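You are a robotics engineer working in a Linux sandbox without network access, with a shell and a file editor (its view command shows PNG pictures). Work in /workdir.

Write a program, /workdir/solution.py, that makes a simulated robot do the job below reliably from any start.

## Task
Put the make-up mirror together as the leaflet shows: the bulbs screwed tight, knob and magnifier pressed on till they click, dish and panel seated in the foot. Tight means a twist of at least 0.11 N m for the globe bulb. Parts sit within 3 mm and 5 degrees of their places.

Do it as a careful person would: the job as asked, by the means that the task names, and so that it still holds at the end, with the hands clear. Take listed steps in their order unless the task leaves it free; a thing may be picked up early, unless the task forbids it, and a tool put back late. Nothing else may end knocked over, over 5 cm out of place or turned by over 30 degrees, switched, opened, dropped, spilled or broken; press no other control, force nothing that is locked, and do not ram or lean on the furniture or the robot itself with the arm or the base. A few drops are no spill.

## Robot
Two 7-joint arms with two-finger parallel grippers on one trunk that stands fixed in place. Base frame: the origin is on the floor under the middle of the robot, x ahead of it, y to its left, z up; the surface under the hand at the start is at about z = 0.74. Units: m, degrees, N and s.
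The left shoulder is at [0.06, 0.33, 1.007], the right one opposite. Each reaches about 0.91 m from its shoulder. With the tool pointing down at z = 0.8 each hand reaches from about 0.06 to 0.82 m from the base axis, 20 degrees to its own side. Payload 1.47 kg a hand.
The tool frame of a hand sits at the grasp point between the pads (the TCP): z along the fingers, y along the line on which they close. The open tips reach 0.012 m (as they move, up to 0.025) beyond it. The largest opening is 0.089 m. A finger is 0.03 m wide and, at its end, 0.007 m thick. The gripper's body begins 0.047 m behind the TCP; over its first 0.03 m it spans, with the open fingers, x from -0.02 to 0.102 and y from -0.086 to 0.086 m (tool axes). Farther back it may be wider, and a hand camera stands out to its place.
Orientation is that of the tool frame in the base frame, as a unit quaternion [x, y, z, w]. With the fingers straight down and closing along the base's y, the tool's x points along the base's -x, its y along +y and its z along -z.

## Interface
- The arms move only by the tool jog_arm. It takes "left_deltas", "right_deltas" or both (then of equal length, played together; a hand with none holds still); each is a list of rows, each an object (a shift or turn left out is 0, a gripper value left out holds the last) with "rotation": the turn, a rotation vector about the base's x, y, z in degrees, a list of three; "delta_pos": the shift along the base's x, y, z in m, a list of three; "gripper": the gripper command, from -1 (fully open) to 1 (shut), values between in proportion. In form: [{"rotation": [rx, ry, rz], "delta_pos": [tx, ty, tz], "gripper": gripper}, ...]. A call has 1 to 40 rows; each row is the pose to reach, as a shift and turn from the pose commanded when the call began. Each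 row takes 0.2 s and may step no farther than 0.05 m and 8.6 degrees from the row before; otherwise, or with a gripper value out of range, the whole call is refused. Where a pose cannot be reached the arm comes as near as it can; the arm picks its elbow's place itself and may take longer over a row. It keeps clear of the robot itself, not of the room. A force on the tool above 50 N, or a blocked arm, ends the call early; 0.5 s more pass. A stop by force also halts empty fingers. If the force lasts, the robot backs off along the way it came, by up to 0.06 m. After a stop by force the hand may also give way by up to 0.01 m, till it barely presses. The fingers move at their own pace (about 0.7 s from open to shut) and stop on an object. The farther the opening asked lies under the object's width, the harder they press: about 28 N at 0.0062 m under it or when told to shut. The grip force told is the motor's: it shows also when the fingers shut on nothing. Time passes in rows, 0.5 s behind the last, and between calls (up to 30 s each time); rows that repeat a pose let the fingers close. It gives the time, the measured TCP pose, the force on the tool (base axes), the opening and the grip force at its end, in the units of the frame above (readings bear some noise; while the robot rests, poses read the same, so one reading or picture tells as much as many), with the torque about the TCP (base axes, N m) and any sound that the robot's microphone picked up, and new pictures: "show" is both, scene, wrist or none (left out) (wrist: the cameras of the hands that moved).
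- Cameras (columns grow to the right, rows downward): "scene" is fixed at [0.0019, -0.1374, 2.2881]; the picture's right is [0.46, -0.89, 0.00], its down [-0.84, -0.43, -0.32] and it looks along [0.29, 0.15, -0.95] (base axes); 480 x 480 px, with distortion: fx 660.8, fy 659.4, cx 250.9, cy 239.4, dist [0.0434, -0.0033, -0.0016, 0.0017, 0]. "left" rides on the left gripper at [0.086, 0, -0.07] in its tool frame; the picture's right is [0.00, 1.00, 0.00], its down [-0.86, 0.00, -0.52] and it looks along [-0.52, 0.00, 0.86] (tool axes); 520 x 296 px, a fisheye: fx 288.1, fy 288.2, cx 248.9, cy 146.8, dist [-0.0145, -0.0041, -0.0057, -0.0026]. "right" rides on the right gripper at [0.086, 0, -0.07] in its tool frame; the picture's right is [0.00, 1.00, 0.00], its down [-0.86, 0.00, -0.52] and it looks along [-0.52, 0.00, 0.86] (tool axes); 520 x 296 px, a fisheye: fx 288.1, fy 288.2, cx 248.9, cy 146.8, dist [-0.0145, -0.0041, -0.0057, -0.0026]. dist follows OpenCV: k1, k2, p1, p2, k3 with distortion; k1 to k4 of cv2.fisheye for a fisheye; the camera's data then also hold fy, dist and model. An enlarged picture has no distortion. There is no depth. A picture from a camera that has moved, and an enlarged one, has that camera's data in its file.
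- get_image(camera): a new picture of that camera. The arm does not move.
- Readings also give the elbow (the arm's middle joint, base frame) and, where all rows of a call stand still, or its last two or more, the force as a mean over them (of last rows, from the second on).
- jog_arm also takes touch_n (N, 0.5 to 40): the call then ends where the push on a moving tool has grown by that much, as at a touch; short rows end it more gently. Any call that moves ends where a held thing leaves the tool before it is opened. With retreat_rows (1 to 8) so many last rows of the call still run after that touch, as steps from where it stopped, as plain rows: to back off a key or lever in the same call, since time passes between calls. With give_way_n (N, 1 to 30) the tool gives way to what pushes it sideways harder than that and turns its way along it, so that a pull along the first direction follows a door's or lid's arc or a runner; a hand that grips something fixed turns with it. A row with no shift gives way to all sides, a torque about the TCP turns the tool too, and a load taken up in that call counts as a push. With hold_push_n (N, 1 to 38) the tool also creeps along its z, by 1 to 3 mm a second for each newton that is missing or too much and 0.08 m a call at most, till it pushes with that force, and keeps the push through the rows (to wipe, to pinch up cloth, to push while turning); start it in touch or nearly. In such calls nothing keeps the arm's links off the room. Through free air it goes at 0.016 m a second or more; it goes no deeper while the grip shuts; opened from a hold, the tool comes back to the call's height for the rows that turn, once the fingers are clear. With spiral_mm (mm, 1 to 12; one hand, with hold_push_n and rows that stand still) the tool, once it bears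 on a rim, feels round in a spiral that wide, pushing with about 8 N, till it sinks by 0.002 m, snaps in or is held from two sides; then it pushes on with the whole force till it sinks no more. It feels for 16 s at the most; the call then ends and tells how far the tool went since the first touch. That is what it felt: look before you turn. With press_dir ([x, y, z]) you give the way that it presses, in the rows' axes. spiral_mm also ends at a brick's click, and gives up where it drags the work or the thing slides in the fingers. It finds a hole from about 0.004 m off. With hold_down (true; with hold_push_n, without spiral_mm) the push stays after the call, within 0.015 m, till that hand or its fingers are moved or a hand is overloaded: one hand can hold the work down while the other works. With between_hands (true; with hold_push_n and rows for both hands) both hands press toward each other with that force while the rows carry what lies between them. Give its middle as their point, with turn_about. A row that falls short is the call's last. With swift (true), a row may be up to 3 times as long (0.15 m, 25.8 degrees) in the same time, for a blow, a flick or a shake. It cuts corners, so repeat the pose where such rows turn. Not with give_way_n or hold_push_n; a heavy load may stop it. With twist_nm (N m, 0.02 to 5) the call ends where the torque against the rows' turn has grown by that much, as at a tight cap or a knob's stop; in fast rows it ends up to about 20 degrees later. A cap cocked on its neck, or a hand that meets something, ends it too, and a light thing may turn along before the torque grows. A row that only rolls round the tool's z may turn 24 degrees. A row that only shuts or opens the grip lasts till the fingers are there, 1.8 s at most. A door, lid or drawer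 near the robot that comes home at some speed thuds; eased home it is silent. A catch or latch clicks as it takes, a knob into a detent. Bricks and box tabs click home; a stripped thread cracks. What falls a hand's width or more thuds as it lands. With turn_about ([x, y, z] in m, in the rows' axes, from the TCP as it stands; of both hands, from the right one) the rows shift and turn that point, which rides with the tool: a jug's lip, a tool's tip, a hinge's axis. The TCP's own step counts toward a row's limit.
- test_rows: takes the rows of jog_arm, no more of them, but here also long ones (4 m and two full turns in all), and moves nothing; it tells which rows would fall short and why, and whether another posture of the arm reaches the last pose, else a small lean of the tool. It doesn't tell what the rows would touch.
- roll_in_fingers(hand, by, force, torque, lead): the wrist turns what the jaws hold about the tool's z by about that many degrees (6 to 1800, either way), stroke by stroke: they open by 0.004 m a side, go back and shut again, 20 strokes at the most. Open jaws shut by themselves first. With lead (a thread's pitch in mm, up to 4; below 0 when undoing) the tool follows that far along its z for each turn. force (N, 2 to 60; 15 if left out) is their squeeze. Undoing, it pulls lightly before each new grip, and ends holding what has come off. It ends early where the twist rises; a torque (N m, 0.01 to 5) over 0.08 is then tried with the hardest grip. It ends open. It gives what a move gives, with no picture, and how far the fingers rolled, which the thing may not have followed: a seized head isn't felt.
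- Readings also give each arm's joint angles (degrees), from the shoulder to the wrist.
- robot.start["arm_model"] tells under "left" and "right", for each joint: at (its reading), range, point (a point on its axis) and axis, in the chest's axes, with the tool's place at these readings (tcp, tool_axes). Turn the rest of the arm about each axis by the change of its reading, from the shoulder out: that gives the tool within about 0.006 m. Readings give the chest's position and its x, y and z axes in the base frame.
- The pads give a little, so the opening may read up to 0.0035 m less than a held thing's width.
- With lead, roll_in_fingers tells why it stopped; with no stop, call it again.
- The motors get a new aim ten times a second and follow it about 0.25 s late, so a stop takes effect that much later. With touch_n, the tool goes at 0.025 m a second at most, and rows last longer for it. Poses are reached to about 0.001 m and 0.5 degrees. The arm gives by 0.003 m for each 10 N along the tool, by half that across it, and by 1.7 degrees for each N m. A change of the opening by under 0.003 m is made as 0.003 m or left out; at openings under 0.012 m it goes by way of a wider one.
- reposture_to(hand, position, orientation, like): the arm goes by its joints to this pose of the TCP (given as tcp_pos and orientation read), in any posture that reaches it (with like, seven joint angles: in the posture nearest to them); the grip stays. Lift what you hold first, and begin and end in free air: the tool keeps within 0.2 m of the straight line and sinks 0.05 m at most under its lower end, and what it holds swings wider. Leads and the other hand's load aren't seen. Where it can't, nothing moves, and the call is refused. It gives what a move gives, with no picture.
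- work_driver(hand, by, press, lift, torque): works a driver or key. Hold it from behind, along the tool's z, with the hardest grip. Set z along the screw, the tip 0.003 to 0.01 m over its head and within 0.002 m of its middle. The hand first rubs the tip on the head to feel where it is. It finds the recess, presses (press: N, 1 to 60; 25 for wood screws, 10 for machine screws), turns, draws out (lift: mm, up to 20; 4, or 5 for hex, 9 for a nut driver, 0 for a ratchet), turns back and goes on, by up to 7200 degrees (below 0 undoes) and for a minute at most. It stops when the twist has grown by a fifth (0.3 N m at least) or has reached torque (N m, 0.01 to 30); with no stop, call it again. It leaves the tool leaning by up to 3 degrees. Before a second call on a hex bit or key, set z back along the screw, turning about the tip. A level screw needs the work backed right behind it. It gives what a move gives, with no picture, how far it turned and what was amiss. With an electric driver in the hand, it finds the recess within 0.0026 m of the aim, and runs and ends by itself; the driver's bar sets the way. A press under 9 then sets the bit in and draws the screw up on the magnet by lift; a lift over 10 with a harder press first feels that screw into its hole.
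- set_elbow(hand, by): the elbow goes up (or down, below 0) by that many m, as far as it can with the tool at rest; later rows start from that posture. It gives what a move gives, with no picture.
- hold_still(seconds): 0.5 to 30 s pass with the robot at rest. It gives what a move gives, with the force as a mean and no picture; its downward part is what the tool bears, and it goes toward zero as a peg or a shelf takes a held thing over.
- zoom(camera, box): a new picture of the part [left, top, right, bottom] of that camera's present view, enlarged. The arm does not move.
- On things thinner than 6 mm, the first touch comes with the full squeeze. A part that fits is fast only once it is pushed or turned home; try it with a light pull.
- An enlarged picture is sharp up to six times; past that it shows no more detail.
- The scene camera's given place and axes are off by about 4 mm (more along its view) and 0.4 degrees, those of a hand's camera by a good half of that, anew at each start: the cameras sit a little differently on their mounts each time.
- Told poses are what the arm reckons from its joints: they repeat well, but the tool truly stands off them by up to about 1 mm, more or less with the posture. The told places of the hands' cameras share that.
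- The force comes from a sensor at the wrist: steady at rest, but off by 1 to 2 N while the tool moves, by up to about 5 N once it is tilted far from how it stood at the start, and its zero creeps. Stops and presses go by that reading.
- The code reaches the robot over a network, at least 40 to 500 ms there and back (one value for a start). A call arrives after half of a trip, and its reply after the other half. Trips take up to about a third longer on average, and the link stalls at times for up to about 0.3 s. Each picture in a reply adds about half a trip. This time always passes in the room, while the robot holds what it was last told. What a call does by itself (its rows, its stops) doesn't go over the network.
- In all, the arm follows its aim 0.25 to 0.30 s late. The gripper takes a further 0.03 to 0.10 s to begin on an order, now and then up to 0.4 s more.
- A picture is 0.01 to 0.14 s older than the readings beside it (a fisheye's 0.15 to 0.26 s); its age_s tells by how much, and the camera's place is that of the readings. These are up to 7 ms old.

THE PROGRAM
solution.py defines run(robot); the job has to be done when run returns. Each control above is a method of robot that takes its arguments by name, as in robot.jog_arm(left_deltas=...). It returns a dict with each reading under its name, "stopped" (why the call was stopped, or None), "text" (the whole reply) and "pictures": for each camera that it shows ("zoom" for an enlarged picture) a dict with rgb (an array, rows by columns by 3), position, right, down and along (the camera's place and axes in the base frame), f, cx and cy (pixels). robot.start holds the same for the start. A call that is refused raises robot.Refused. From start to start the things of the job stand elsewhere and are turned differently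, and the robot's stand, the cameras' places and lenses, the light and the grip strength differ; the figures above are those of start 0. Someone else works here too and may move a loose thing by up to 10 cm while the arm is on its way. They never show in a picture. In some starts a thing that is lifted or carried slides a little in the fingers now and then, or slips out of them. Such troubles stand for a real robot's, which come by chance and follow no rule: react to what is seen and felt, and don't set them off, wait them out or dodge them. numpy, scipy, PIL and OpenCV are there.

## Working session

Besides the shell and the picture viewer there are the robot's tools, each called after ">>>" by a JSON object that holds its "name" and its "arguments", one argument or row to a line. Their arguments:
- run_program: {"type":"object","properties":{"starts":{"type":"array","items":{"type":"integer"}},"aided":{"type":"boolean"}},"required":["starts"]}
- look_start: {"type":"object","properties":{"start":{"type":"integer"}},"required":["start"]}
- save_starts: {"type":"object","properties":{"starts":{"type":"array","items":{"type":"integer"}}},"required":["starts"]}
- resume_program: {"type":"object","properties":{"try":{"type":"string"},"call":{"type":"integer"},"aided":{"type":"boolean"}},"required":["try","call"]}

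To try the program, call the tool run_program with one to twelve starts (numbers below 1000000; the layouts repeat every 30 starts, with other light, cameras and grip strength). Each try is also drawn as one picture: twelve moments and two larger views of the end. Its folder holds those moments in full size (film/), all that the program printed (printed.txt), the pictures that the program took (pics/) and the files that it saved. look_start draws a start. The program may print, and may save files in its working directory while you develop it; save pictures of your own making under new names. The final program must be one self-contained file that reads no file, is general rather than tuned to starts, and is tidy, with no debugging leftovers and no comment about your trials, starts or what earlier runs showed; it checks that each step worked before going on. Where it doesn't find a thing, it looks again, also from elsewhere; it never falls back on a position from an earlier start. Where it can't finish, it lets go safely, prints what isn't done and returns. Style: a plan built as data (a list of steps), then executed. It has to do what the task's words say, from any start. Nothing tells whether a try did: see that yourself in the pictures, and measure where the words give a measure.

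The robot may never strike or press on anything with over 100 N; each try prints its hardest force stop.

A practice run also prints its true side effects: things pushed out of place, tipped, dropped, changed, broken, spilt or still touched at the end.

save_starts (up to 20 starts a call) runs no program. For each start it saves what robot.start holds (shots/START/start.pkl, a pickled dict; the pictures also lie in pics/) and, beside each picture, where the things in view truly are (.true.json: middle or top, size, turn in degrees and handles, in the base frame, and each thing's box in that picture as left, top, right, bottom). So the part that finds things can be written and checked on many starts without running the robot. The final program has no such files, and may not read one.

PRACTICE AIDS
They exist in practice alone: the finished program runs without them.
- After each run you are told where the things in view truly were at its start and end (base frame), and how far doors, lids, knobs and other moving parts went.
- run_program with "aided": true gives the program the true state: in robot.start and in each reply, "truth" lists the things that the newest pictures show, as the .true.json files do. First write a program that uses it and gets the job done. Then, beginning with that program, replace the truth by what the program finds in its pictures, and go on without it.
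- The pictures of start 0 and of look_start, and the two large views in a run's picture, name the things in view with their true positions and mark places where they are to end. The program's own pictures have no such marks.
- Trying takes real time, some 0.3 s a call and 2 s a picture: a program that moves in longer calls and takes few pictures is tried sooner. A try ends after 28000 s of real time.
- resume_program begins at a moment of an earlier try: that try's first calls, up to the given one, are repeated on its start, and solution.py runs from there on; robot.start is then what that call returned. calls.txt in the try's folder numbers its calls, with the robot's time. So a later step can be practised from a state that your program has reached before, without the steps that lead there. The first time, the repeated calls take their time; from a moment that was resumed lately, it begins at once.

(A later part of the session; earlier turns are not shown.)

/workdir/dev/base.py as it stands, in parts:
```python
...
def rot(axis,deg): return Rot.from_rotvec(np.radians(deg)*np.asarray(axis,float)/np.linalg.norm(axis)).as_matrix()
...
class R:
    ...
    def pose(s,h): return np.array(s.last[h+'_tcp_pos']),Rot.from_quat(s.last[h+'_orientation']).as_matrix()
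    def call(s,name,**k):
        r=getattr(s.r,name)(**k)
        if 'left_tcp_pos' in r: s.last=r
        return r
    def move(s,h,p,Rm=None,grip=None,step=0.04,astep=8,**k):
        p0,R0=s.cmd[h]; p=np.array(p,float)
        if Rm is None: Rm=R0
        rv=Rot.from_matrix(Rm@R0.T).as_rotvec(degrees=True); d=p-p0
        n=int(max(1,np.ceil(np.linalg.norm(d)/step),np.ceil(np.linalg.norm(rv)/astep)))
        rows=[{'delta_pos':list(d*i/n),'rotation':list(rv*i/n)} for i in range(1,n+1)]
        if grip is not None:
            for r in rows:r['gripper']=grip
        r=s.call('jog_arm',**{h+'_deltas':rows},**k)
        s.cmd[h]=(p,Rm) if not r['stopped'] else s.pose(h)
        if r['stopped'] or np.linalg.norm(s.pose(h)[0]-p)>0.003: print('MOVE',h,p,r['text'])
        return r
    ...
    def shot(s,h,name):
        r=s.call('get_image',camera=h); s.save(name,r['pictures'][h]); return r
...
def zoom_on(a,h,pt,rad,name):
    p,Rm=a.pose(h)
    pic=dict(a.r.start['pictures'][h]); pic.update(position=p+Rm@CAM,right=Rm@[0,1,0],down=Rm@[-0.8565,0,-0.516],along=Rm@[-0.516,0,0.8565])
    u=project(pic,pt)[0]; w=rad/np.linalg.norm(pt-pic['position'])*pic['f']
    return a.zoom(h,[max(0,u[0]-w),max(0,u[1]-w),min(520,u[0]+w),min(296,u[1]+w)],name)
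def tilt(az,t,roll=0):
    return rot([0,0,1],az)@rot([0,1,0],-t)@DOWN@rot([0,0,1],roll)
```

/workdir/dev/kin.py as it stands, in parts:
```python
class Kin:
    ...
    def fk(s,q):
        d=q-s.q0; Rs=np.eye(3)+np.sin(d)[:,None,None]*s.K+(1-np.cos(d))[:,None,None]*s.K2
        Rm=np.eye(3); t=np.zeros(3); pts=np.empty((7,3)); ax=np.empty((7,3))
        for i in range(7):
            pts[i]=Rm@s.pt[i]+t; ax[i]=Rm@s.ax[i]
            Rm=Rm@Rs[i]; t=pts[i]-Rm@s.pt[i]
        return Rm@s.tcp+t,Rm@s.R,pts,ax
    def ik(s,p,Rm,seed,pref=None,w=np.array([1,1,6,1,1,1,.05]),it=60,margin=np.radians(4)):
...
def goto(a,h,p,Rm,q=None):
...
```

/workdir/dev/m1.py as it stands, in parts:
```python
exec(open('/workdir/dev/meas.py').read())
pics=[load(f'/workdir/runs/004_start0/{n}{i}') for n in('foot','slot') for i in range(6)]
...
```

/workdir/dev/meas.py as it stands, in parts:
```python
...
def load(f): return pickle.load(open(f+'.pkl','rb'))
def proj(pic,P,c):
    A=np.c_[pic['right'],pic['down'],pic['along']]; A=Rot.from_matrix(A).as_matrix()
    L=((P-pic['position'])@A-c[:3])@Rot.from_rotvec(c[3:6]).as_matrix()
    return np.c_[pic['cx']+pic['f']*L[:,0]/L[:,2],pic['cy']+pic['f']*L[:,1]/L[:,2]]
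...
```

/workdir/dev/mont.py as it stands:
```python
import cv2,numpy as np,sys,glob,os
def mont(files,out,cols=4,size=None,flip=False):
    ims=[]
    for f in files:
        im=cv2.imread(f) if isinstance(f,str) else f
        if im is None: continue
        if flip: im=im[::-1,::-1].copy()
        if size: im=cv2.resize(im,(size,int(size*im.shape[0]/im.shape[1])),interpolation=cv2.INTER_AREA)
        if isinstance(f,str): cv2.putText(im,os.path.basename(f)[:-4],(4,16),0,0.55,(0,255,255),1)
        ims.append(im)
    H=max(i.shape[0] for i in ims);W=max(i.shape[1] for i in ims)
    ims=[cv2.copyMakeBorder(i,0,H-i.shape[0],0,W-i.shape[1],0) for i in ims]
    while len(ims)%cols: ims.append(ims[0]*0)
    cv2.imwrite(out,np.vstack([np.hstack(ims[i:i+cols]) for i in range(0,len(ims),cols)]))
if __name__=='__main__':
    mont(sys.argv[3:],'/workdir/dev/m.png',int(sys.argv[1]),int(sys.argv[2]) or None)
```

```bash
cd /workdir/dev; cat > m3.py <<'E'
exec(open('/workdir/dev/meas.py').read())
from mont import mont
c=np.array([.0013,0,.008,.0024,-.0037,.0054])
def ortho(pic,o,ex,ey,xr,yr,res,c,grid=0.01):
    xs=np.arange(xr[0],xr[1],res); ys=np.arange(yr[0],yr[1],res)
    X,Y=np.meshgrid(xs,ys); P=o+X[...,None]*ex+Y[...,None]*ey
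    u=proj(pic,P.reshape(-1,3),c).reshape(*X.shape,2).astype(np.float32)
    im=cv2.remap(pic['rgb'],u[...,0],u[...,1],cv2.INTER_CUBIC)[:,:,::-1].copy()
    im=(255*(im/255.)**.6).astype(np.uint8)
    for v in np.arange(np.ceil(xr[0]/grid),xr[1]/grid):
        x=int(round((v*grid-xr[0])/res)); im[:,min(x,im.shape[1]-1)]=im[:,min(x,im.shape[1]-1)]*.6+np.array([0,100,0])
        if v%2==0: cv2.putText(im,'%d'%round(v*grid*1000),(x-10,12),0,.35,(0,255,255),1)
    for v in np.arange(np.ceil(yr[0]/grid),yr[1]/grid):
        y=int(round((v*grid-yr[0])/res)); im[min(y,im.shape[0]-1)]=im[min(y,im.shape[0]-1)]*.6+np.array([0,100,0])
        if v%2==0: cv2.putText(im,'%d'%round(v*grid*1000),(0,y+4),0,.35,(0,255,255),1)
    return im
if __name__=='__main__':
  ims=[]
  for n,ax in(('-1_-90',1),('0.25_-90',1),('0.25_180',0)):
    p,Rm=load('/workdir/runs/005_start0/grippose'+n)
    ims.append(ortho(load('/workdir/runs/005_start0/grip'+n),p,Rm[:,ax],-Rm[:,2],(-.13,.13),(-.04,.3),.0004,c))
  mont(ims,'/workdir/dev/m.png',3)
E
python3 m3.py
```

```text
(no output)
```

View /workdir/dev/m.png

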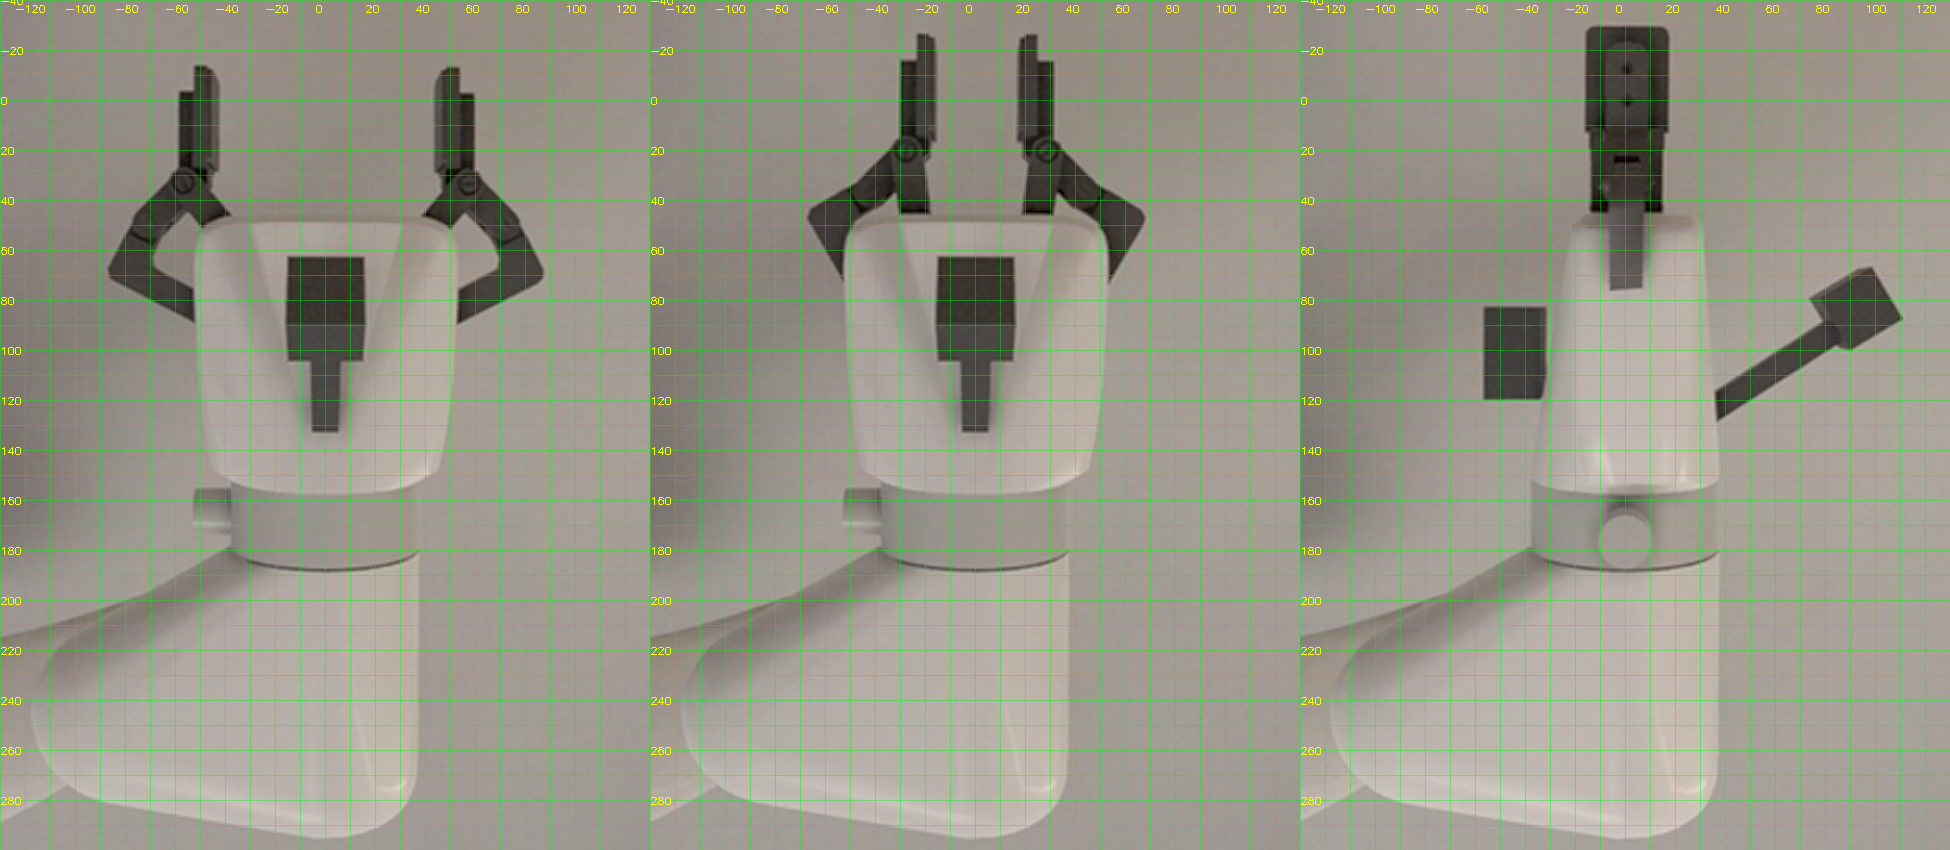

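```bash
cd /workdir; cat >> dev/kin.py <<'E'
def solve(a,h,p,Rm,near=None):
    K=a.K[h]; cur=np.radians(a.last[h+'_joint angles']) if near is None else near
    best=None
    az=np.arctan2(p[1]-K.pt[0][1],p[0]-K.pt[0][0])*K.ax[0][2]/abs(K.ax[0][2])
    seeds=[cur]+[np.array([az-j3,-0.2,j3,1.9,j5,1.3,j7]) for j5 in(0,-1.4,1.4) for j7 in(-2,0,2) for j3 in (0,.8,-.8)]
    for sd in seeds:
        q=K.ik(np.array(p,float),Rm,sd,sd.copy(),w=np.array([.05,.05,1,.05,.05,.05,.01]),it=30)
        if q is None: continue
        e=K.fk(q)[2][3]
        c=np.abs(q-cur).sum()*0.5+.5*abs(q[2])-12*min(e[2],1.25)+100*max(0,-0.33-e[1])
        if best is None or c<best[0]: best=(c,q)
    return None if best is None else best[1]
def G(w): return float(np.clip(1-2*w/0.089,-1,1))
def tip(w): return 0.0255-0.057+np.sqrt(0.057**2-(w/2-0.008)**2)
def grip(a,h,w,n=1):
    r=a.call('jog_arm',**{h+'_deltas':[{'gripper':G(w)}]*n}); print('grip',h,w,r[h+'_width'],r[h+'_finger_force'],r[h+'_wrist_force'],r['stopped']); return r
def rep(a,h,tag=''):
    r=a.last; print(tag,'t',r['clock'],h,r[h+'_tcp_pos'],'F',r[h+'_wrist_force'],'T',r[h+'_torque'],'w',r[h+'_width'],r[h+'_finger_force'],r[h+'_joint angles'],r['stopped'],[l for l in r['text'].split('\n') if not l.startswith(('left_','right_','chest','clock'))])
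def truth(a,name=None):
    r=a.call('get_image',camera='scene')
    for t in r.get('truth',[]):
        if name is None or name in t['name']: print('   ',t)
    return r.get('truth')
E
sed -i "s/        if r\['stopped'\] or np.linalg.norm(s.pose(h)\[0\]-p)>0.003: print('MOVE',h,p,r\['text'\])/        if r['stopped'] or np.linalg.norm(s.pose(h)[0]-p)>0.003: rep(s,h,'MOVE %s'%np.round(p,4))/" dev/base.py
cat dev/base.py dev/kin.py > solution.py; cat >> solution.py <<'E'
def run(robot):
    a=R(robot); h='right'
    Rf=rot([0,0,1],-103.6); F=np.array([0.3952,0.1265,0.774])
    goto(a,'left',[0.4,0.5,1.05],tilt(180,0))
    # knob
    Rm=tilt(180,0)
    goto(a,h,[0.296,-0.177,0.86],Rm); grip(a,h,0.045)
    a.move(h,[0.296,-0.177,0.7745]); zoom_on(a,h,np.array([0.296,-0.177,0.755]),0.04,'k0'); grip(a,h,0)
    a.move(h,[0.296,-0.177,0.86]); zoom_on(a,h,a.pose(h)[0]-[0,0,.02],0.04,'k1')
    S=F+Rf@[0.036,-0.030,0]
    goto(a,h,S+[0,0,0.1],Rm); a.move(h,S+[0,0,0.046]); a.call('hold_still',seconds=.5); rep(a,h,'above')
    zoom_on(a,h,a.pose(h)[0]-[0,0,.03],0.04,'k2')
    a.move(h,S+[0,0,0.026],step=.002,touch_n=3); rep(a,h,'touch')
    for i in range(14):
        a.move(h,a.cmd[h][0]-[0,0,.001]); rep(a,h,'push')
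        if abs(a.last[h+'_wrist_force'][2])>36: break
    zoom_on(a,h,a.pose(h)[0]-[0,0,.02],0.04,'k3')
    a.move(h,a.cmd[h][0]+[0,0,.008]);rep(a,h,'back')
    grip(a,h,0.045); a.move(h,S+[0,0,0.1]); truth(a,'knob')
    # dish
    D=np.array([0.362,-0.177,0.756])
    goto(a,h,D+[0,0,0.1],Rm); grip(a,h,0.055); a.move(h,D+[0,0,0.026]); grip(a,h,0)
    a.move(h,D+[0,0,0.1]); zoom_on(a,h,a.pose(h)[0]-[0,0,.02],0.05,'d1')
    S=F+Rf@[-0.036,-0.030,0]; Rd=tilt(-103.6,0)
    goto(a,h,S+[0,0,0.1],Rd); a.move(h,S+[0,0,0.045]); zoom_on(a,h,a.pose(h)[0]-[0,0,.03],0.05,'d2')
    a.move(h,S+[0,0,0.02],step=.002,touch_n=4); rep(a,h,'touch')
    grip(a,h,0.045); a.move(h,S+[0,0,0.1]); truth(a,'dish'); zoom_on(a,h,S,0.08,'d3')
    # foot
    S=F+Rf@[0,-0.0247,0]
    grip(a,h,0.07)
    S=F+Rf@[0,0.0387,0]
    grip(a,h,0.043); a.move(h,S+[0,0,0.06]); a.move(h,S+[0,0,tip(.04)-0.009],step=.004,touch_n=5); rep(a,h,'inslot')
    grip(a,h,0); a.call('hold_still',seconds=.5); rep(a,h,'held')
    for i in range(3):
        a.move(h,a.cmd[h][0]+[0.005,0,0],step=.001); rep(a,h,'drag')
    for i in range(3):
        a.move(h,a.cmd[h][0],rot([0,0,1],3)@a.cmd[h][1],astep=1); rep(a,h,'twist')
    for i in range(5):
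        a.move(h,a.cmd[h][0]+[0,0,0.004]); a.call('hold_still',seconds=.5); rep(a,h,'lift')
    truth(a,'foot')
    a.move(h,a.cmd[h][0]-[0,0,0.02]); grip(a,h,0.043); a.move(h,a.cmd[h][0]+[0,0,0.15]); truth(a,'foot')
E
```

```text
(no output)
```

>>> {"name": "run_program", "arguments": {
  "starts": [0],
  "aided": true
}}

```text
start 0: the program ran to its end; ended at 88 s after 73 calls; force stops 0; side effects: none; picture: runs/006_start0/film.png
truly, at the start (base frame, m): mirror foot middle [0.395, 0.127, 0.762], turned -104.0 degrees; mirror panel middle [0.377, 0.424, 0.782], turned -68.0 degrees; pink ring dish middle [0.362, -0.177, 0.756], turned 0.0 degrees; globe bulb middle [0.312, -0.049, 0.771], turned 90.0 degrees; globe bulb middle [0.374, -0.049, 0.771], turned 90.0 degrees; globe bulb middle [0.436, -0.049, 0.771], turned 90.0 degrees; globe bulb middle [0.539, -0.135, 0.756], turned 175.0 degrees; globe bulb middle [0.433, -0.317, 0.756], turned -161.0 degrees; globe bulb middle [0.436, -0.106, 0.771], turned 90.0 degrees; dimmer knob middle [0.296, -0.177, 0.752], turned 90.0 degrees; round magnifier middle [0.449, -0.189, 0.751], turned -53.0 degrees; mirror leaflet middle [0.73, 0.202, 0.873], turned -85.0 degrees; blue parts tray middle [0.374, -0.121, 0.749], turned -90.0 degrees; foam mirror rest middle [0.39, 0.43, 0.755], turned -68.0 degrees
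truly, at the end (base frame, m): mirror foot middle [0.409, 0.12, 0.762], turned -95.0 degrees; mirror panel middle [0.377, 0.424, 0.782], turned -68.0 degrees; pink ring dish middle [0.382, 0.158, 0.78], turned 86.0 degrees; globe bulb middle [0.312, -0.049, 0.771], turned 90.0 degrees; globe bulb middle [0.374, -0.049, 0.771], turned 90.0 degrees; globe bulb middle [0.436, -0.049, 0.771], turned 90.0 degrees; globe bulb middle [0.539, -0.135, 0.756], turned 175.0 degrees; globe bulb middle [0.433, -0.317, 0.756], turned -161.0 degrees; globe bulb middle [0.436, -0.106, 0.771], turned 90.0 degrees; dimmer knob middle [0.376, 0.087, 0.786], turned 99.0 degrees; round magnifier middle [0.449, -0.189, 0.751], turned -53.0 degrees; blue parts tray middle [0.374, -0.121, 0.749], turned -90.0 degrees; mirror leaflet middle [0.73, 0.202, 0.873], turned -85.0 degrees
.0] None ["right joints allow a turn about the tool's z of: [230.0, -180.0]"]
drag t 68.2 right [0.4429, 0.1183, 0.7919] F [-7.7, -2.7, 3.4] T [0.18, 0.08, 0.12] w 0.0368 28.1 [45.8, 35.4, 4.1, 97.5, -2.4, 47.7, -26.0] None ["right joints allow a turn about the tool's z of: [230.0, -180.0]"]
twist t 69.6 right [0.4459, 0.1185, 0.7921] F [-1.9, 2.5, 0.1] T [0.13, 0.18, -0.56] w 0.0368 28.0 [45.4, 35.6, 4.4, 97.2, -2.7, 47.6, -27.8] None ["right joints allow a turn about the tool's z of: [240.0, -170.0]"]
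twist t 71.1 right [0.4472, 0.1185, 0.7921] F [0.1, 2.3, 0.5] T [0.18, 0.29, -0.27] w 0.0368 28.3 [45.0, 35.8, 4.9, 97.0, -3.5, 47.7, -30.3] None ["right joints allow a turn about the tool's z of: [240.0, -170.0]"]
twist t 72.5 right [0.448, 0.1181, 0.7923] F [0.3, 2.8, 1.1] T [0.17, 0.12, -0.62] w 0.0368 27.9 [44.5, 35.7, 5.3, 97.2, -4.0, 47.5, -32.6] None ["right joints allow a turn about the tool's z of: [240.0, -170.0]"]
MOVE [0.4475 0.1175 0.7956] t 73.4 right [0.4473, 0.1164, 0.7922] F [1.5, 2.3, -4.9] T [0.3, -0.01, -0.24] w 0.0368 27.6 [44.6, 35.5, 5.3, 97.4, -4.3, 47.6, -33.0] None ["right joints allow a turn about the tool's z of: [240.0, -170.0]"]
lift t 74.6 right [0.4468, 0.1168, 0.7924] F [-0.6, -1.3, -6.6] T [0.23, -0.04, 0.18] w 0.0368 27.8 [44.7, 35.4, 5.3, 97.5, -4.5, 47.5, -33.2] None []
MOVE [0.4475 0.1175 0.7996] t 75.4 right [0.4474, 0.1173, 0.796] F [0.0, -0.5, -9.4] T [0.05, -0.36, 0.0] w 0.0368 27.8 [44.6, 34.9, 5.3, 97.9, -4.7, 47.1, -33.2] None ["right joints allow a turn about the tool's z of: [240.0, -170.0]"]
lift t 76.6 right [0.4475, 0.1178, 0.7965] F [0.1, -0.3, -9.6] T [0.03, -0.36, 0.0] w 0.0368 27.9 [44.7, 34.8, 5.4, 97.9, -4.7, 47.1, -33.2] None []
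lift t 78.7 right [0.4476, 0.1169, 0.8033] F [0.3, -0.4, -9.8] T [0.04, -0.34, 0.01] w 0.0368 28.0 [44.3, 34.4, 5.6, 97.3, -4.3, 48.5, -33.6] None []
lift t 80.7 right [0.4477, 0.1174, 0.8077] F [0.2, -0.4, -9.8] T [0.03, -0.34, 0.0] w 0.0368 27.7 [44.3, 34.0, 5.7, 97.2, -4.3, 49.1, -33.6] None []
lift t 82.8 right [0.4476, 0.1172, 0.8116] F [0.1, -0.4, -9.9] T [0.04, -0.36, 0.01] w 0.0368 27.9 [44.2, 33.6, 5.8, 97.1, -4.2, 49.5, -33.6] None []
    {'name': 'mirror foot', 'centre': [0.409, 0.12, 0.781], 'size': [0.2, 0.114, 0.044], 'yaw': -95.0, 'tilt': 0, 'foot_top_z': [0.759, 0.804]}
grip right 0.043 0.0424 0.1 [0.1, -0.2, -0.2] None
    {'name': 'mirror foot', 'centre': [0.409, 0.12, 0.762], 'size': [0.2, 0.114, 0.044], 'yaw': -95.0, 'tilt': 0, 'foot_top_z': [0.74, 0.784]}
```

```bash
cd /workdir; cat > dev/last.sh <<'E'
d=$(ls -d /workdir/runs/* | tail -1); echo $d; cat $d/printed.txt
E
sh dev/last.sh
```

```text
/workdir/runs/006_start0
goto left [0.4  0.5  1.05] [ -8. -20. -16. 123.  -6.  77. -21.] [-7.5, -20.0, -16.2, 122.4, -5.4, 77.1, -21.6] dt 3.4 [-0.0003  0.0006  0.0004] None
goto right [ 0.296 -0.177  0.86 ] [ -5. -36.  41. 161.  30.  52.  10.] [-3.9, -35.6, 39.5, 161.5, 28.3, 51.1, 11.2] dt 3.9 [-0.0002 -0.0004 -0.0004] None
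grip right 0.045 0.0448 0.0 [0.0, -0.1, -0.2] None
grip right 0 0.0248 28.0 [-0.2, 0.0, 0.1] None
goto right [0.358 0.099 0.874] [ 19.  20.  39. 113. -15.  53.  66.] [21.5, 19.3, 36.6, 112.7, -14.5, 52.3, 65.4] dt 2.4 [0.0005 0.0009 0.0003] None
above t 17.2 right [0.3575, 0.0988, 0.8199] F [-0.1, 0.0, 0.0] T [0.0, -0.02, 0.0] w 0.0248 27.6 [23.9, 24.9, 33.6, 114.9, -19.1, 45.7, 68.5] None []
MOVE [0.3576 0.0986 0.8   ] t 19.6 right [0.3581, 0.099, 0.8102] F [0.8, 0.6, -0.4] T [0.02, 0.02, 0.0] w 0.0248 28.1 [24.4, 25.9, 32.8, 115.3, -20.1, 44.1, 69.1] stopped in row 7 (right hand): the force on the tool changed by as much as was asked; the commanded pose now lies on the row's line, as far along as the tool got ["right joints allow a turn about the tool's z of: [120.0, -270.0]", "stopped in row 7 (right hand): the force on the tool changed by as much as was asked; the commanded pose now lies on the row's line, as far along as the tool got"]
touch t 19.6 right [0.3581, 0.099, 0.8102] F [0.8, 0.6, -0.4] T [0.02, 0.02, 0.0] w 0.0248 28.1 [24.4, 25.9, 32.8, 115.3, -20.1, 44.1, 69.1] stopped in row 7 (right hand): the force on the tool changed by as much as was asked; the commanded pose now lies on the row's line, as far along as the tool got ["right joints allow a turn about the tool's z of: [120.0, -270.0]", "stopped in row 7 (right hand): the force on the tool changed by as much as was asked; the commanded pose now lies on the row's line, as far along as the tool got"]
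push t 20.4 right [0.358, 0.0989, 0.8106] F [1.9, 1.6, -0.7] T [0.03, -0.06, 0.0] w 0.0248 28.3 [24.4, 25.8, 32.8, 115.4, -20.1, 43.9, 69.2] None ["right joints allow a turn about the tool's z of: [120.0, -270.0]"]
push t 21.3 right [0.3578, 0.0989, 0.809] F [2.4, 1.4, 0.8] T [0.04, -0.04, 0.0] w 0.0248 27.4 [24.4, 25.9, 32.7, 115.5, -20.2, 43.8, 69.3] None ["right joints allow a turn about the tool's z of: [120.0, -270.0]"]
push t 22.1 right [0.3578, 0.0989, 0.8087] F [2.3, 1.5, 0.9] T [0.03, -0.06, 0.01] w 0.0248 28.0 [24.5, 26.0, 32.7, 115.5, -20.2, 43.7, 69.3] None ["right joints allow a turn about the tool's z of: [120.0, -270.0]"]
push t 23.0 right [0.3579, 0.0991, 0.8079] F [2.2, 1.4, 2.2] T [0.0, -0.05, 0.0] w 0.0248 27.7 [24.5, 26.1, 32.6, 115.5, -20.3, 43.6, 69.4] None ["right joints allow a turn about the tool's z of: [120.0, -270.0]"]
push t 23.9 right [0.3579, 0.0991, 0.8078] F [2.0, 0.5, 4.0] T [-0.02, -0.01, 0.01] w 0.0248 27.7 [24.6, 26.1, 32.6, 115.4, -20.3, 43.7, 69.4] None ["right joints allow a turn about the tool's z of: [120.0, -270.0]"]
MOVE [0.3581 0.099  0.8042] t 24.7 right [0.3579, 0.0992, 0.8078] F [1.4, -0.4, 6.0] T [-0.05, 0.01, 0.01] w 0.0248 27.3 [24.6, 26.2, 32.6, 115.4, -20.3, 43.7, 69.4] None ["right joints allow a turn about the tool's z of: [120.0, -270.0]"]
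push t 24.7 right [0.3579, 0.0992, 0.8078] F [1.4, -0.4, 6.0] T [-0.05, 0.01, 0.01] w 0.0248 27.3 [24.6, 26.2, 32.6, 115.4, -20.3, 43.7, 69.4] None ["right joints allow a turn about the tool's z of: [120.0, -270.0]"]
MOVE [0.3581 0.099  0.8032] t 25.6 right [0.3579, 0.0993, 0.8078] F [0.9, -1.2, 8.0] T [-0.07, 0.02, 0.01] w 0.0248 27.9 [24.6, 26.2, 32.6, 115.3, -20.4, 43.7, 69.4] None ["right joints allow a turn about the tool's z of: [120.0, -270.0]"]
push t 25.6 right [0.3579, 0.0993, 0.8078] F [0.9, -1.2, 8.0] T [-0.07, 0.02, 0.01] w 0.0248 27.9 [24.6, 26.2, 32.6, 115.3, -20.4, 43.7, 69.4] None ["right joints allow a turn about the tool's z of: [120.0, -270.0]"]
MOVE [0.3581 0.099  0.8022] t 26.5 right [0.3579, 0.0994, 0.8077] F [0.5, -2.1, 10.0] T [-0.08, 0.03, 0.01] w 0.0248 28.0 [24.7, 26.2, 32.5, 115.3, -20.4, 43.8, 69.4] None ["right joints allow a turn about the tool's z of: [120.0, -270.0]"]
push t 26.5 right [0.3579, 0.0994, 0.8077] F [0.5, -2.1, 10.0] T [-0.08, 0.03, 0.01] w 0.0248 28.0 [24.7, 26.2, 32.5, 115.3, -20.4, 43.8, 69.4] None ["right joints allow a turn about the tool's z of: [120.0, -270.0]"]
MOVE [0.3581 0.099  0.8012] t 27.3 right [0.3581, 0.0995, 0.8077] F [-0.3, -1.6, 11.6] T [-0.1, 0.06, 0.01] w 0.0248 28.4 [24.6, 26.2, 32.6, 115.3, -20.4, 43.7, 69.3] None ["right joints allow a turn about the tool's z of: [120.0, -270.0]"]
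push t 27.3 right [0.3581, 0.0995, 0.8077] F [-0.3, -1.6, 11.6] T [-0.1, 0.06, 0.01] w 0.0248 28.4 [24.6, 26.2, 32.6, 115.3, -20.4, 43.7, 69.3] None ["right joints allow a turn about the tool's z of: [120.0, -270.0]"]
MOVE [0.3581 0.099  0.8002] t 28.2 right [0.3581, 0.0995, 0.8077] F [-1.0, -2.8, 13.8] T [-0.1, 0.06, 0.01] w 0.0248 27.8 [24.6, 26.3, 32.5, 115.3, -20.4, 43.7, 69.3] None ["right joints allow a turn about the tool's z of: [120.0, -270.0]"]
push t 28.2 right [0.3581, 0.0995, 0.8077] F [-1.0, -2.8, 13.8] T [-0.1, 0.06, 0.01] w 0.0248 27.8 [24.6, 26.3, 32.5, 115.3, -20.4, 43.7, 69.3] None ["right joints allow a turn about the tool's z of: [120.0, -270.0]"]
MOVE [0.3581 0.099  0.7992] t 29.1 right [0.3581, 0.0996, 0.8077] F [-1.5, -3.7, 15.8] T [-0.13, 0.09, 0.01] w 0.0248 27.8 [24.7, 26.3, 32.5, 115.2, -20.4, 43.7, 69.4] None ["right joints allow a turn about the tool's z of: [120.0, -270.0]"]
push t 29.1 right [0.3581, 0.0996, 0.8077] F [-1.5, -3.7, 15.8] T [-0.13, 0.09, 0.01] w 0.0248 27.8 [24.7, 26.3, 32.5, 115.2, -20.4, 43.7, 69.4] None ["right joints allow a turn about the tool's z of: [120.0, -270.0]"]
MOVE [0.3581 0.099  0.7982] t 29.9 right [0.3581, 0.0996, 0.8076] F [-2.0, -4.5, 17.7] T [-0.17, 0.1, 0.01] w 0.0248 28.3 [24.7, 26.3, 32.5, 115.2, -20.4, 43.8, 69.4] None ["right joints allow a turn about the tool's z of: [160.0, -270.0]"]
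push t 29.9 right [0.3581, 0.0996, 0.8076] F [-2.0, -4.5, 17.7] T [-0.17, 0.1, 0.01] w 0.0248 28.3 [24.7, 26.3, 32.5, 115.2, -20.4, 43.8, 69.4] None ["right joints allow a turn about the tool's z of: [160.0, -270.0]"]
MOVE [0.3581 0.099  0.7972] t 30.8 right [0.3582, 0.0996, 0.8076] F [-2.6, -5.6, 19.9] T [-0.17, 0.1, 0.01] w 0.0248 27.4 [24.7, 26.3, 32.5, 115.2, -20.5, 43.8, 69.4] None ["right joints allow a turn about the tool's z of: [160.0, -270.0]"]
push t 30.8 right [0.3582, 0.0996, 0.8076] F [-2.6, -5.6, 19.9] T [-0.17, 0.1, 0.01] w 0.0248 27.4 [24.7, 26.3, 32.5, 115.2, -20.5, 43.8, 69.4] None ["right joints allow a turn about the tool's z of: [160.0, -270.0]"]
MOVE [0.3581 0.099  0.7962] t 31.7 right [0.3582, 0.0996, 0.8075] F [-3.1, -6.5, 21.9] T [-0.19, 0.1, 0.01] w 0.0248 28.5 [24.7, 26.3, 32.5, 115.2, -20.5, 43.7, 69.4] None ["right joints allow a turn about the tool's z of: [160.0, -270.0]"]
push t 31.7 right [0.3582, 0.0996, 0.8075] F [-3.1, -6.5, 21.9] T [-0.19, 0.1, 0.01] w 0.0248 28.5 [24.7, 26.3, 32.5, 115.2, -20.5, 43.7, 69.4] None ["right joints allow a turn about the tool's z of: [160.0, -270.0]"]
MOVE [0.3581 0.099  0.8042] t 32.8 right [0.358, 0.0993, 0.8077] F [0.6, 0.2, 5.9] T [-0.02, -0.02, 0.01] w 0.0248 28.2 [24.6, 26.1, 32.5, 115.4, -20.3, 43.6, 69.3] None ["right joints allow a turn about the tool's z of: [120.0, -270.0]"]
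back t 32.8 right [0.358, 0.0993, 0.8077] F [0.6, 0.2, 5.9] T [-0.02, -0.02, 0.01] w 0.0248 28.2 [24.6, 26.1, 32.5, 115.4, -20.3, 43.6, 69.3] None ["right joints allow a turn about the tool's z of: [120.0, -270.0]"]
grip right 0.045 0.0448 0.1 [-0.1, -0.1, 0.0] None
    {'name': 'dimmer knob', 'centre': [0.357, 0.099, 0.786], 'size': [0.025, 0.025, 0.017], 'yaw': 90.0, 'tilt': 0, 'foot_top_z': [0.778, 0.795]}
goto right [ 0.362 -0.177  0.856] [ -5. -18.  33. 152.  14.  44.  16.] [-5.3, -17.8, 32.8, 152.6, 14.3, 43.3, 15.8] dt 2.1 [-0.0003 -0.0006 -0.0005] None
grip right 0.055 0.0548 0.0 [0.1, 0.0, 0.0] None
grip right 0 0.0344 27.9 [0.0, 0.0, 0.0] None
goto right [0.375 0.169 0.874] [ 56.  28.   3.  95.  -1.  57. -18.] [54.2, 28.1, 4.2, 94.7, -2.2, 57.4, -17.2] dt 3.2 [ 0.0002 -0.0002  0.0001] None
MOVE [0.3745 0.1685 0.794 ] t 49.7 right [0.375, 0.1685, 0.8062] F [0.8, 0.6, 0.7] T [0.07, 0.01, -0.01] w 0.034 28.6 [54.0, 33.7, 4.3, 97.9, -3.1, 48.6, -16.6] stopped in row 10 (right hand): the force on the tool changed by as much as was asked; the commanded pose now lies on the row's line, as far along as the tool got ["right joints allow a turn about the tool's z of: [220.0, -190.0]", "stopped in row 10 (right hand): the force on the tool changed by as much as was asked; the commanded pose now lies on the row's line, as far along as the tool got"]
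touch t 49.7 right [0.375, 0.1685, 0.8062] F [0.8, 0.6, 0.7] T [0.07, 0.01, -0.01] w 0.034 28.6 [54.0, 33.7, 4.3, 97.9, -3.1, 48.6, -16.6] stopped in row 10 (right hand): the force on the tool changed by as much as was asked; the commanded pose now lies on the row's line, as far along as the tool got ["right joints allow a turn about the tool's z of: [220.0, -190.0]", "stopped in row 10 (right hand): the force on the tool changed by as much as was asked; the commanded pose now lies on the row's line, as far along as the tool got"]
grip right 0.045 0.0448 0.1 [0.2, -0.1, 0.0] None
    {'name': 'pink ring dish', 'centre': [0.375, 0.169, 0.78], 'size': [0.052, 0.034, 0.024], 'yaw': 77.0, 'tilt': 0, 'foot_top_z': [0.768, 0.792]}
grip right 0.07 0.07 0.1 [0.3, -0.3, 0.1] None
grip right 0.043 0.0428 0.0 [0.1, -0.2, -0.1] None
MOVE [0.4328 0.1174 0.7892] t 60.3 right [0.4325, 0.1175, 0.7916] F [-0.2, -0.5, 0.7] T [0.03, 0.04, 0.01] w 0.0432 0.2 [46.9, 33.9, 3.8, 100.2, -2.7, 46.1, -24.4] stopped in row 12 (right hand): the force on the tool changed by as much as was asked; the commanded pose now lies on the row's line, as far along as the tool got ["right joints allow a turn about the tool's z of: [230.0, -180.0]", "stopped in row 12 (right hand): the force on the tool changed by as much as was asked; the commanded pose now lies on the row's line, as far along as the tool got"]
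inslot t 60.3 right [0.4325, 0.1175, 0.7916] F [-0.2, -0.5, 0.7] T [0.03, 0.04, 0.01] w 0.0432 0.2 [46.9, 33.9, 3.8, 100.2, -2.7, 46.1, -24.4] stopped in row 12 (right hand): the force on the tool changed by as much as was asked; the commanded pose now lies on the row's line, as far along as the tool got ["right joints allow a turn about the tool's z of: [230.0, -180.0]", "stopped in row 12 (right hand): the force on the tool changed by as much as was asked; the commanded pose now lies on the row's line, as far along as the tool got"]
grip right 0 0.0368 28.2 [2.3, -0.4, 1.0] None
held t 62.5 right [0.4321, 0.1179, 0.7922] F [-3.6, -1.7, 4.3] T [-0.07, -0.25, -0.12] w 0.0368 28.0 [46.7, 33.8, 3.9, 100.3, -2.5, 46.1, -24.6] None []
MOVE [0.4375 0.1175 0.7916] t 64.4 right [0.4328, 0.1181, 0.7921] F [-8.0, -1.9, 5.6] T [-0.21, 0.09, -0.09] w 0.0368 27.7 [46.6, 34.2, 4.0, 99.6, -2.5, 46.8, -24.9] None ["right joints allow a turn about the tool's z of: [230.0, -180.0]"]
drag t 64.4 right [0.4328, 0.1181, 0.7921] F [-8.0, -1.9, 5.6] T [-0.21, 0.09, -0.09] w 0.0368 27.7 [46.6, 34.2, 4.0, 99.6, -2.5, 46.8, -24.9] None ["right joints allow a turn about the tool's z of: [230.0, -180.0]"]
MOVE [0.4425 0.1175 0.7916] t 66.3 right [0.4375, 0.1183, 0.7922] F [-7.7, -1.2, 3.5] T [0.02, 0.0, 0.08] w 0.0368 28.0 [46.2, 34.8, 4.2, 98.6, -2.4, 47.2, -25.6] None ["right joints allow a turn about the tool's z of: [230.0, -180.0]"]
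drag t 66.3 right [0.4375, 0.1183, 0.7922] F [-7.7, -1.2, 3.5] T [0.02, 0.0, 0.08] w 0.0368 28.0 [46.2, 34.8, 4.2, 98.6, -2.4, 47.2, -25.6] None ["right joints allow a turn about the tool's z of: [230.0, -180.0]"]
MOVE [0.4475 0.1175 0.7916] t 68.2 right [0.4429, 0.1183, 0.7919] F [-7.7, -2.7, 3.4] T [0.18, 0.08, 0.12] w 0.0368 28.1 [45.8, 35.4, 4.1, 97.5, -2.4, 47.7, -26.0] None ["right joints allow a turn about the tool's z of: [230.0, -180.0]"]
drag t 68.2 right [0.4429, 0.1183, 0.7919] F [-7.7, -2.7, 3.4] T [0.18, 0.08, 0.12] w 0.0368 28.1 [45.8, 35.4, 4.1, 97.5, -2.4, 47.7, -26.0] None ["right joints allow a turn about the tool's z of: [230.0, -180.0]"]
twist t 69.6 right [0.4459, 0.1185, 0.7921] F [-1.9, 2.5, 0.1] T [0.13, 0.18, -0.56] w 0.0368 28.0 [45.4, 35.6, 4.4, 97.2, -2.7, 47.6, -27.8] None ["right joints allow a turn about the tool's z of: [240.0, -170.0]"]
twist t 71.1 right [0.4472, 0.1185, 0.7921] F [0.1, 2.3, 0.5] T [0.18, 0.29, -0.27] w 0.0368 28.3 [45.0, 35.8, 4.9, 97.0, -3.5, 47.7, -30.3] None ["right joints allow a turn about the tool's z of: [240.0, -170.0]"]
twist t 72.5 right [0.448, 0.1181, 0.7923] F [0.3, 2.8, 1.1] T [0.17, 0.12, -0.62] w 0.0368 27.9 [44.5, 35.7, 5.3, 97.2, -4.0, 47.5, -32.6] None ["right joints allow a turn about the tool's z of: [240.0, -170.0]"]
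MOVE [0.4475 0.1175 0.7956] t 73.4 right [0.4473, 0.1164, 0.7922] F [1.5, 2.3, -4.9] T [0.3, -0.01, -0.24] w 0.0368 27.6 [44.6, 35.5, 5.3, 97.4, -4.3, 47.6, -33.0] None ["right joints allow a turn about the tool's z of: [240.0, -170.0]"]
lift t 74.6 right [0.4468, 0.1168, 0.7924] F [-0.6, -1.3, -6.6] T [0.23, -0.04, 0.18] w 0.0368 27.8 [44.7, 35.4, 5.3, 97.5, -4.5, 47.5, -33.2] None []
MOVE [0.4475 0.1175 0.7996] t 75.4 right [0.4474, 0.1173, 0.796] F [0.0, -0.5, -9.4] T [0.05, -0.36, 0.0] w 0.0368 27.8 [44.6, 34.9, 5.3, 97.9, -4.7, 47.1, -33.2] None ["right joints allow a turn about the tool's z of: [240.0, -170.0]"]
lift t 76.6 right [0.4475, 0.1178, 0.7965] F [0.1, -0.3, -9.6] T [0.03, -0.36, 0.0] w 0.0368 27.9 [44.7, 34.8, 5.4, 97.9, -4.7, 47.1, -33.2] None []
lift t 78.7 right [0.4476, 0.1169, 0.8033] F [0.3, -0.4, -9.8] T [0.04, -0.34, 0.01] w 0.0368 28.0 [44.3, 34.4, 5.6, 97.3, -4.3, 48.5, -33.6] None []
lift t 80.7 right [0.4477, 0.1174, 0.8077] F [0.2, -0.4, -9.8] T [0.03, -0.34, 0.0] w 0.0368 27.7 [44.3, 34.0, 5.7, 97.2, -4.3, 49.1, -33.6] None []
lift t 82.8 right [0.4476, 0.1172, 0.8116] F [0.1, -0.4, -9.9] T [0.04, -0.36, 0.01] w 0.0368 27.9 [44.2, 33.6, 5.8, 97.1, -4.2, 49.5, -33.6] None []
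    {'name': 'mirror foot', 'centre': [0.409, 0.12, 0.781], 'size': [0.2, 0.114, 0.044], 'yaw': -95.0, 'tilt': 0, 'foot_top_z': [0.759, 0.804]}
grip right 0.043 0.0424 0.1 [0.1, -0.2, -0.2] None
    {'name': 'mirror foot', 'centre': [0.409, 0.12, 0.762], 'size': [0.2, 0.114, 0.044], 'yaw': -95.0, 'tilt': 0, 'foot_top_z': [0.74, 0.784]}
```

```bash
cd /workdir; cat >> dev/kin.py <<'E'
import builtins
_log=open('log.txt','w')
def print(*a,**k): builtins.print(*a,file=_log,flush=True,**k)
def rep(a,h,tag=''):
    r=a.last; ex=[l[:150] for l in r['text'].split('\n') if not l.startswith(('left_','right_','chest','clock','stops so')) and 'allow a turn' not in l]
    print(tag,r['clock'],h[0],r[h+'_tcp_pos'],'F',r[h+'_wrist_force'],'T',r[h+'_torque'],'w',r[h+'_width'],r[h+'_finger_force'],ex or '')
def grip(a,h,w,n=1): 
    r=a.call('jog_arm',**{h+'_deltas':[{'gripper':G(w)}]*n}); rep(a,h,'grip %.3f'%w); return r
def frame(z,x):
    z=np.array(z,float);z/=np.linalg.norm(z);x=np.array(x,float);x-=z*(x@z);x/=np.linalg.norm(x); return np.c_[x,np.cross(z,x),z]
E
sed -i "s/if r\['stopped'\] or np.linalg.norm(s.pose(h)\[0\]-p)>0.003: rep/if r['stopped'] or np.linalg.norm(s.pose(h)[0]-p)>0.02: rep/" dev/base.py
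echo 'd=$(ls -d /workdir/runs/* | tail -1); echo $d; cat $d/log.txt' > dev/last.sh
cat dev/base.py dev/kin.py > solution.py; cat >> solution.py <<'E'
def run(robot):
    a=R(robot); h='right'
    Rf=rot([0,0,1],-103.6); F=np.array([0.3952,0.1265,0.774])
    goto(a,'left',[0.4,0.5,1.05],tilt(180,0))
    Rm=tilt(180,0)
    goto(a,h,[0.296,-0.177,0.86],Rm); grip(a,h,0.045)
    a.move(h,[0.296,-0.177,0.7745]); grip(a,h,0)
    a.move(h,[0.296,-0.177,0.86])
    S=F+Rf@[0.036,-0.030,0]
    goto(a,h,S+[0,0,0.1],Rm); a.move(h,S+[0,0,0.046])
    a.move(h,S+[0,0,0.026],step=.002,touch_n=5)
    for f in (18,24,28,32,35,38):
        a.call('jog_arm',right_deltas=[{}]*8,hold_push_n=f); rep(a,h,'push %d'%f)
        if 'click' in a.last['text']: break
    a.cmd[h]=a.pose(h)
    grip(a,h,0.045); a.move(h,S+[0,0,0.1]); truth(a,'knob')
    # foot to the work place
    Rd=tilt(-103.6,0); S=F+Rf@[0,0.0387,0]
    goto(a,h,S+[0,0,0.1],Rd);grip(a,h,0.043); a.move(h,S+[0,0,0.04]); a.move(h,S+[0,0,0.0185],step=.004,touch_n=5)
    grip(a,h,0); a.move(h,S+[0,0,0.034],step=.005)
    F=np.array([0.47,0.12,0.774]);Rf=rot([0,0,1],-90); S=F+Rf@[0,0.0387,0]
    a.move(h,S+[0,0,0.034],tilt(-90,0),step=.015,astep=4); a.move(h,S+[0,0,0.017],step=.004); rep(a,h,'down'); grip(a,h,0.043); a.move(h,S+[0,0,0.1]); truth(a,'foot')
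    goto(a,h,[0.4,-0.2,1.0],tilt(180,0))
    # panel
    h='left'; P=np.array([0.3905,0.4287,0.778]); Rp=rot([0,0,1],-67.9)
    al=np.radians(30); Rm=Rp@frame([np.cos(al),0,-np.sin(al)],[0,1,0])
    E=P+Rp@[-0.11,0.04,0]
    p=E+[0,0,0.009]
    goto(a,h,p-0.08*Rm[:,2]+[0,0,.08],Rm); grip(a,h,0.04)
    a.move(h,p-0.04*Rm[:,2]); a.shot(h,'p0')
    a.move(h,p,step=.005,touch_n=4); rep(a,h,'in'); a.shot(h,'p1'); a.call('get_image',camera='scene')
    al=np.radians(12); Rm=Rp@frame([np.cos(al),0,-np.sin(al)],[0,1,0])
    a.move(h,E+[0,0,0.04],Rm,step=.005,astep=3); rep(a,h,'hook'); a.shot(h,'p2');truth(a,'panel')
    grip(a,h,0); a.shot(h,'p3');truth(a,'panel')
    Rm=Rp@frame([1,0,0],[0,1,0])
    a.move(h,E+[0,0,0.08],Rm,step=.005,astep=3); a.call('hold_still',seconds=1); rep(a,h,'lift');truth(a,'panel')
    a.move(h,E+[0,0,0.2],step=.02); truth(a,'panel')
    for k in (30,60,90):
        a.move(h,E+[0,0,0.25],rot(Rm[:,2],-k)@Rm,astep=5); a.call('hold_still',seconds=2); rep(a,h,'roll'); truth(a,'panel')
    a.call('hold_still',seconds=20); rep(a,h,'wait'); truth(a,'panel'); a.shot(h,'p4')
E
```

```text
(no output)
```

>>> {"name": "run_program", "arguments": {
  "starts": [0],
  "aided": true
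}}

```text
start 0: the program ran to its end; ended at 107 s after 60 calls; force stops 0; side effects: vm panel is still touched; picture: runs/007_start0/film.png
truly, at the start (base frame, m): mirror foot middle [0.395, 0.127, 0.762], turned -104.0 degrees; mirror panel middle [0.377, 0.424, 0.782], turned -68.0 degrees; pink ring dish middle [0.362, -0.177, 0.756], turned 0.0 degrees; globe bulb middle [0.312, -0.049, 0.771], turned 90.0 degrees; globe bulb middle [0.374, -0.049, 0.771], turned 90.0 degrees; globe bulb middle [0.436, -0.049, 0.771], turned 90.0 degrees; globe bulb middle [0.539, -0.135, 0.756], turned 175.0 degrees; globe bulb middle [0.433, -0.317, 0.756], turned -161.0 degrees; globe bulb middle [0.436, -0.106, 0.771], turned 90.0 degrees; dimmer knob middle [0.296, -0.177, 0.752], turned 90.0 degrees; round magnifier middle [0.449, -0.189, 0.751], turned -53.0 degrees; mirror leaflet middle [0.73, 0.202, 0.873], turned -85.0 degrees; blue parts tray middle [0.374, -0.121, 0.749], turned -90.0 degrees; foam mirror rest middle [0.39, 0.43, 0.755], turned -68.0 degrees
truly, at the end (base frame, m): mirror foot middle [0.471, 0.12, 0.762], turned -90.0 degrees; mirror panel middle [0.433, 0.435, 1.079], turned -68.0 degrees; pink ring dish middle [0.362, -0.177, 0.756], turned 0.0 degrees; globe bulb middle [0.312, -0.049, 0.771], turned 90.0 degrees; globe bulb middle [0.374, -0.049, 0.771], turned 90.0 degrees; globe bulb middle [0.436, -0.049, 0.771], turned 90.0 degrees; globe bulb middle [0.539, -0.135, 0.756], turned 175.0 degrees; globe bulb middle [0.433, -0.317, 0.756], turned -161.0 degrees; globe bulb middle [0.436, -0.106, 0.771], turned 90.0 degrees; dimmer knob middle [0.441, 0.084, 0.786], turned 104.0 degrees; round magnifier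 middle [0.449, -0.189, 0.751], turned -53.0 degrees; blue parts tray middle [0.374, -0.121, 0.749], turned -90.0 degrees; foam mirror rest middle [0.39, 0.429, 0.755], turned -67.0 degrees
```

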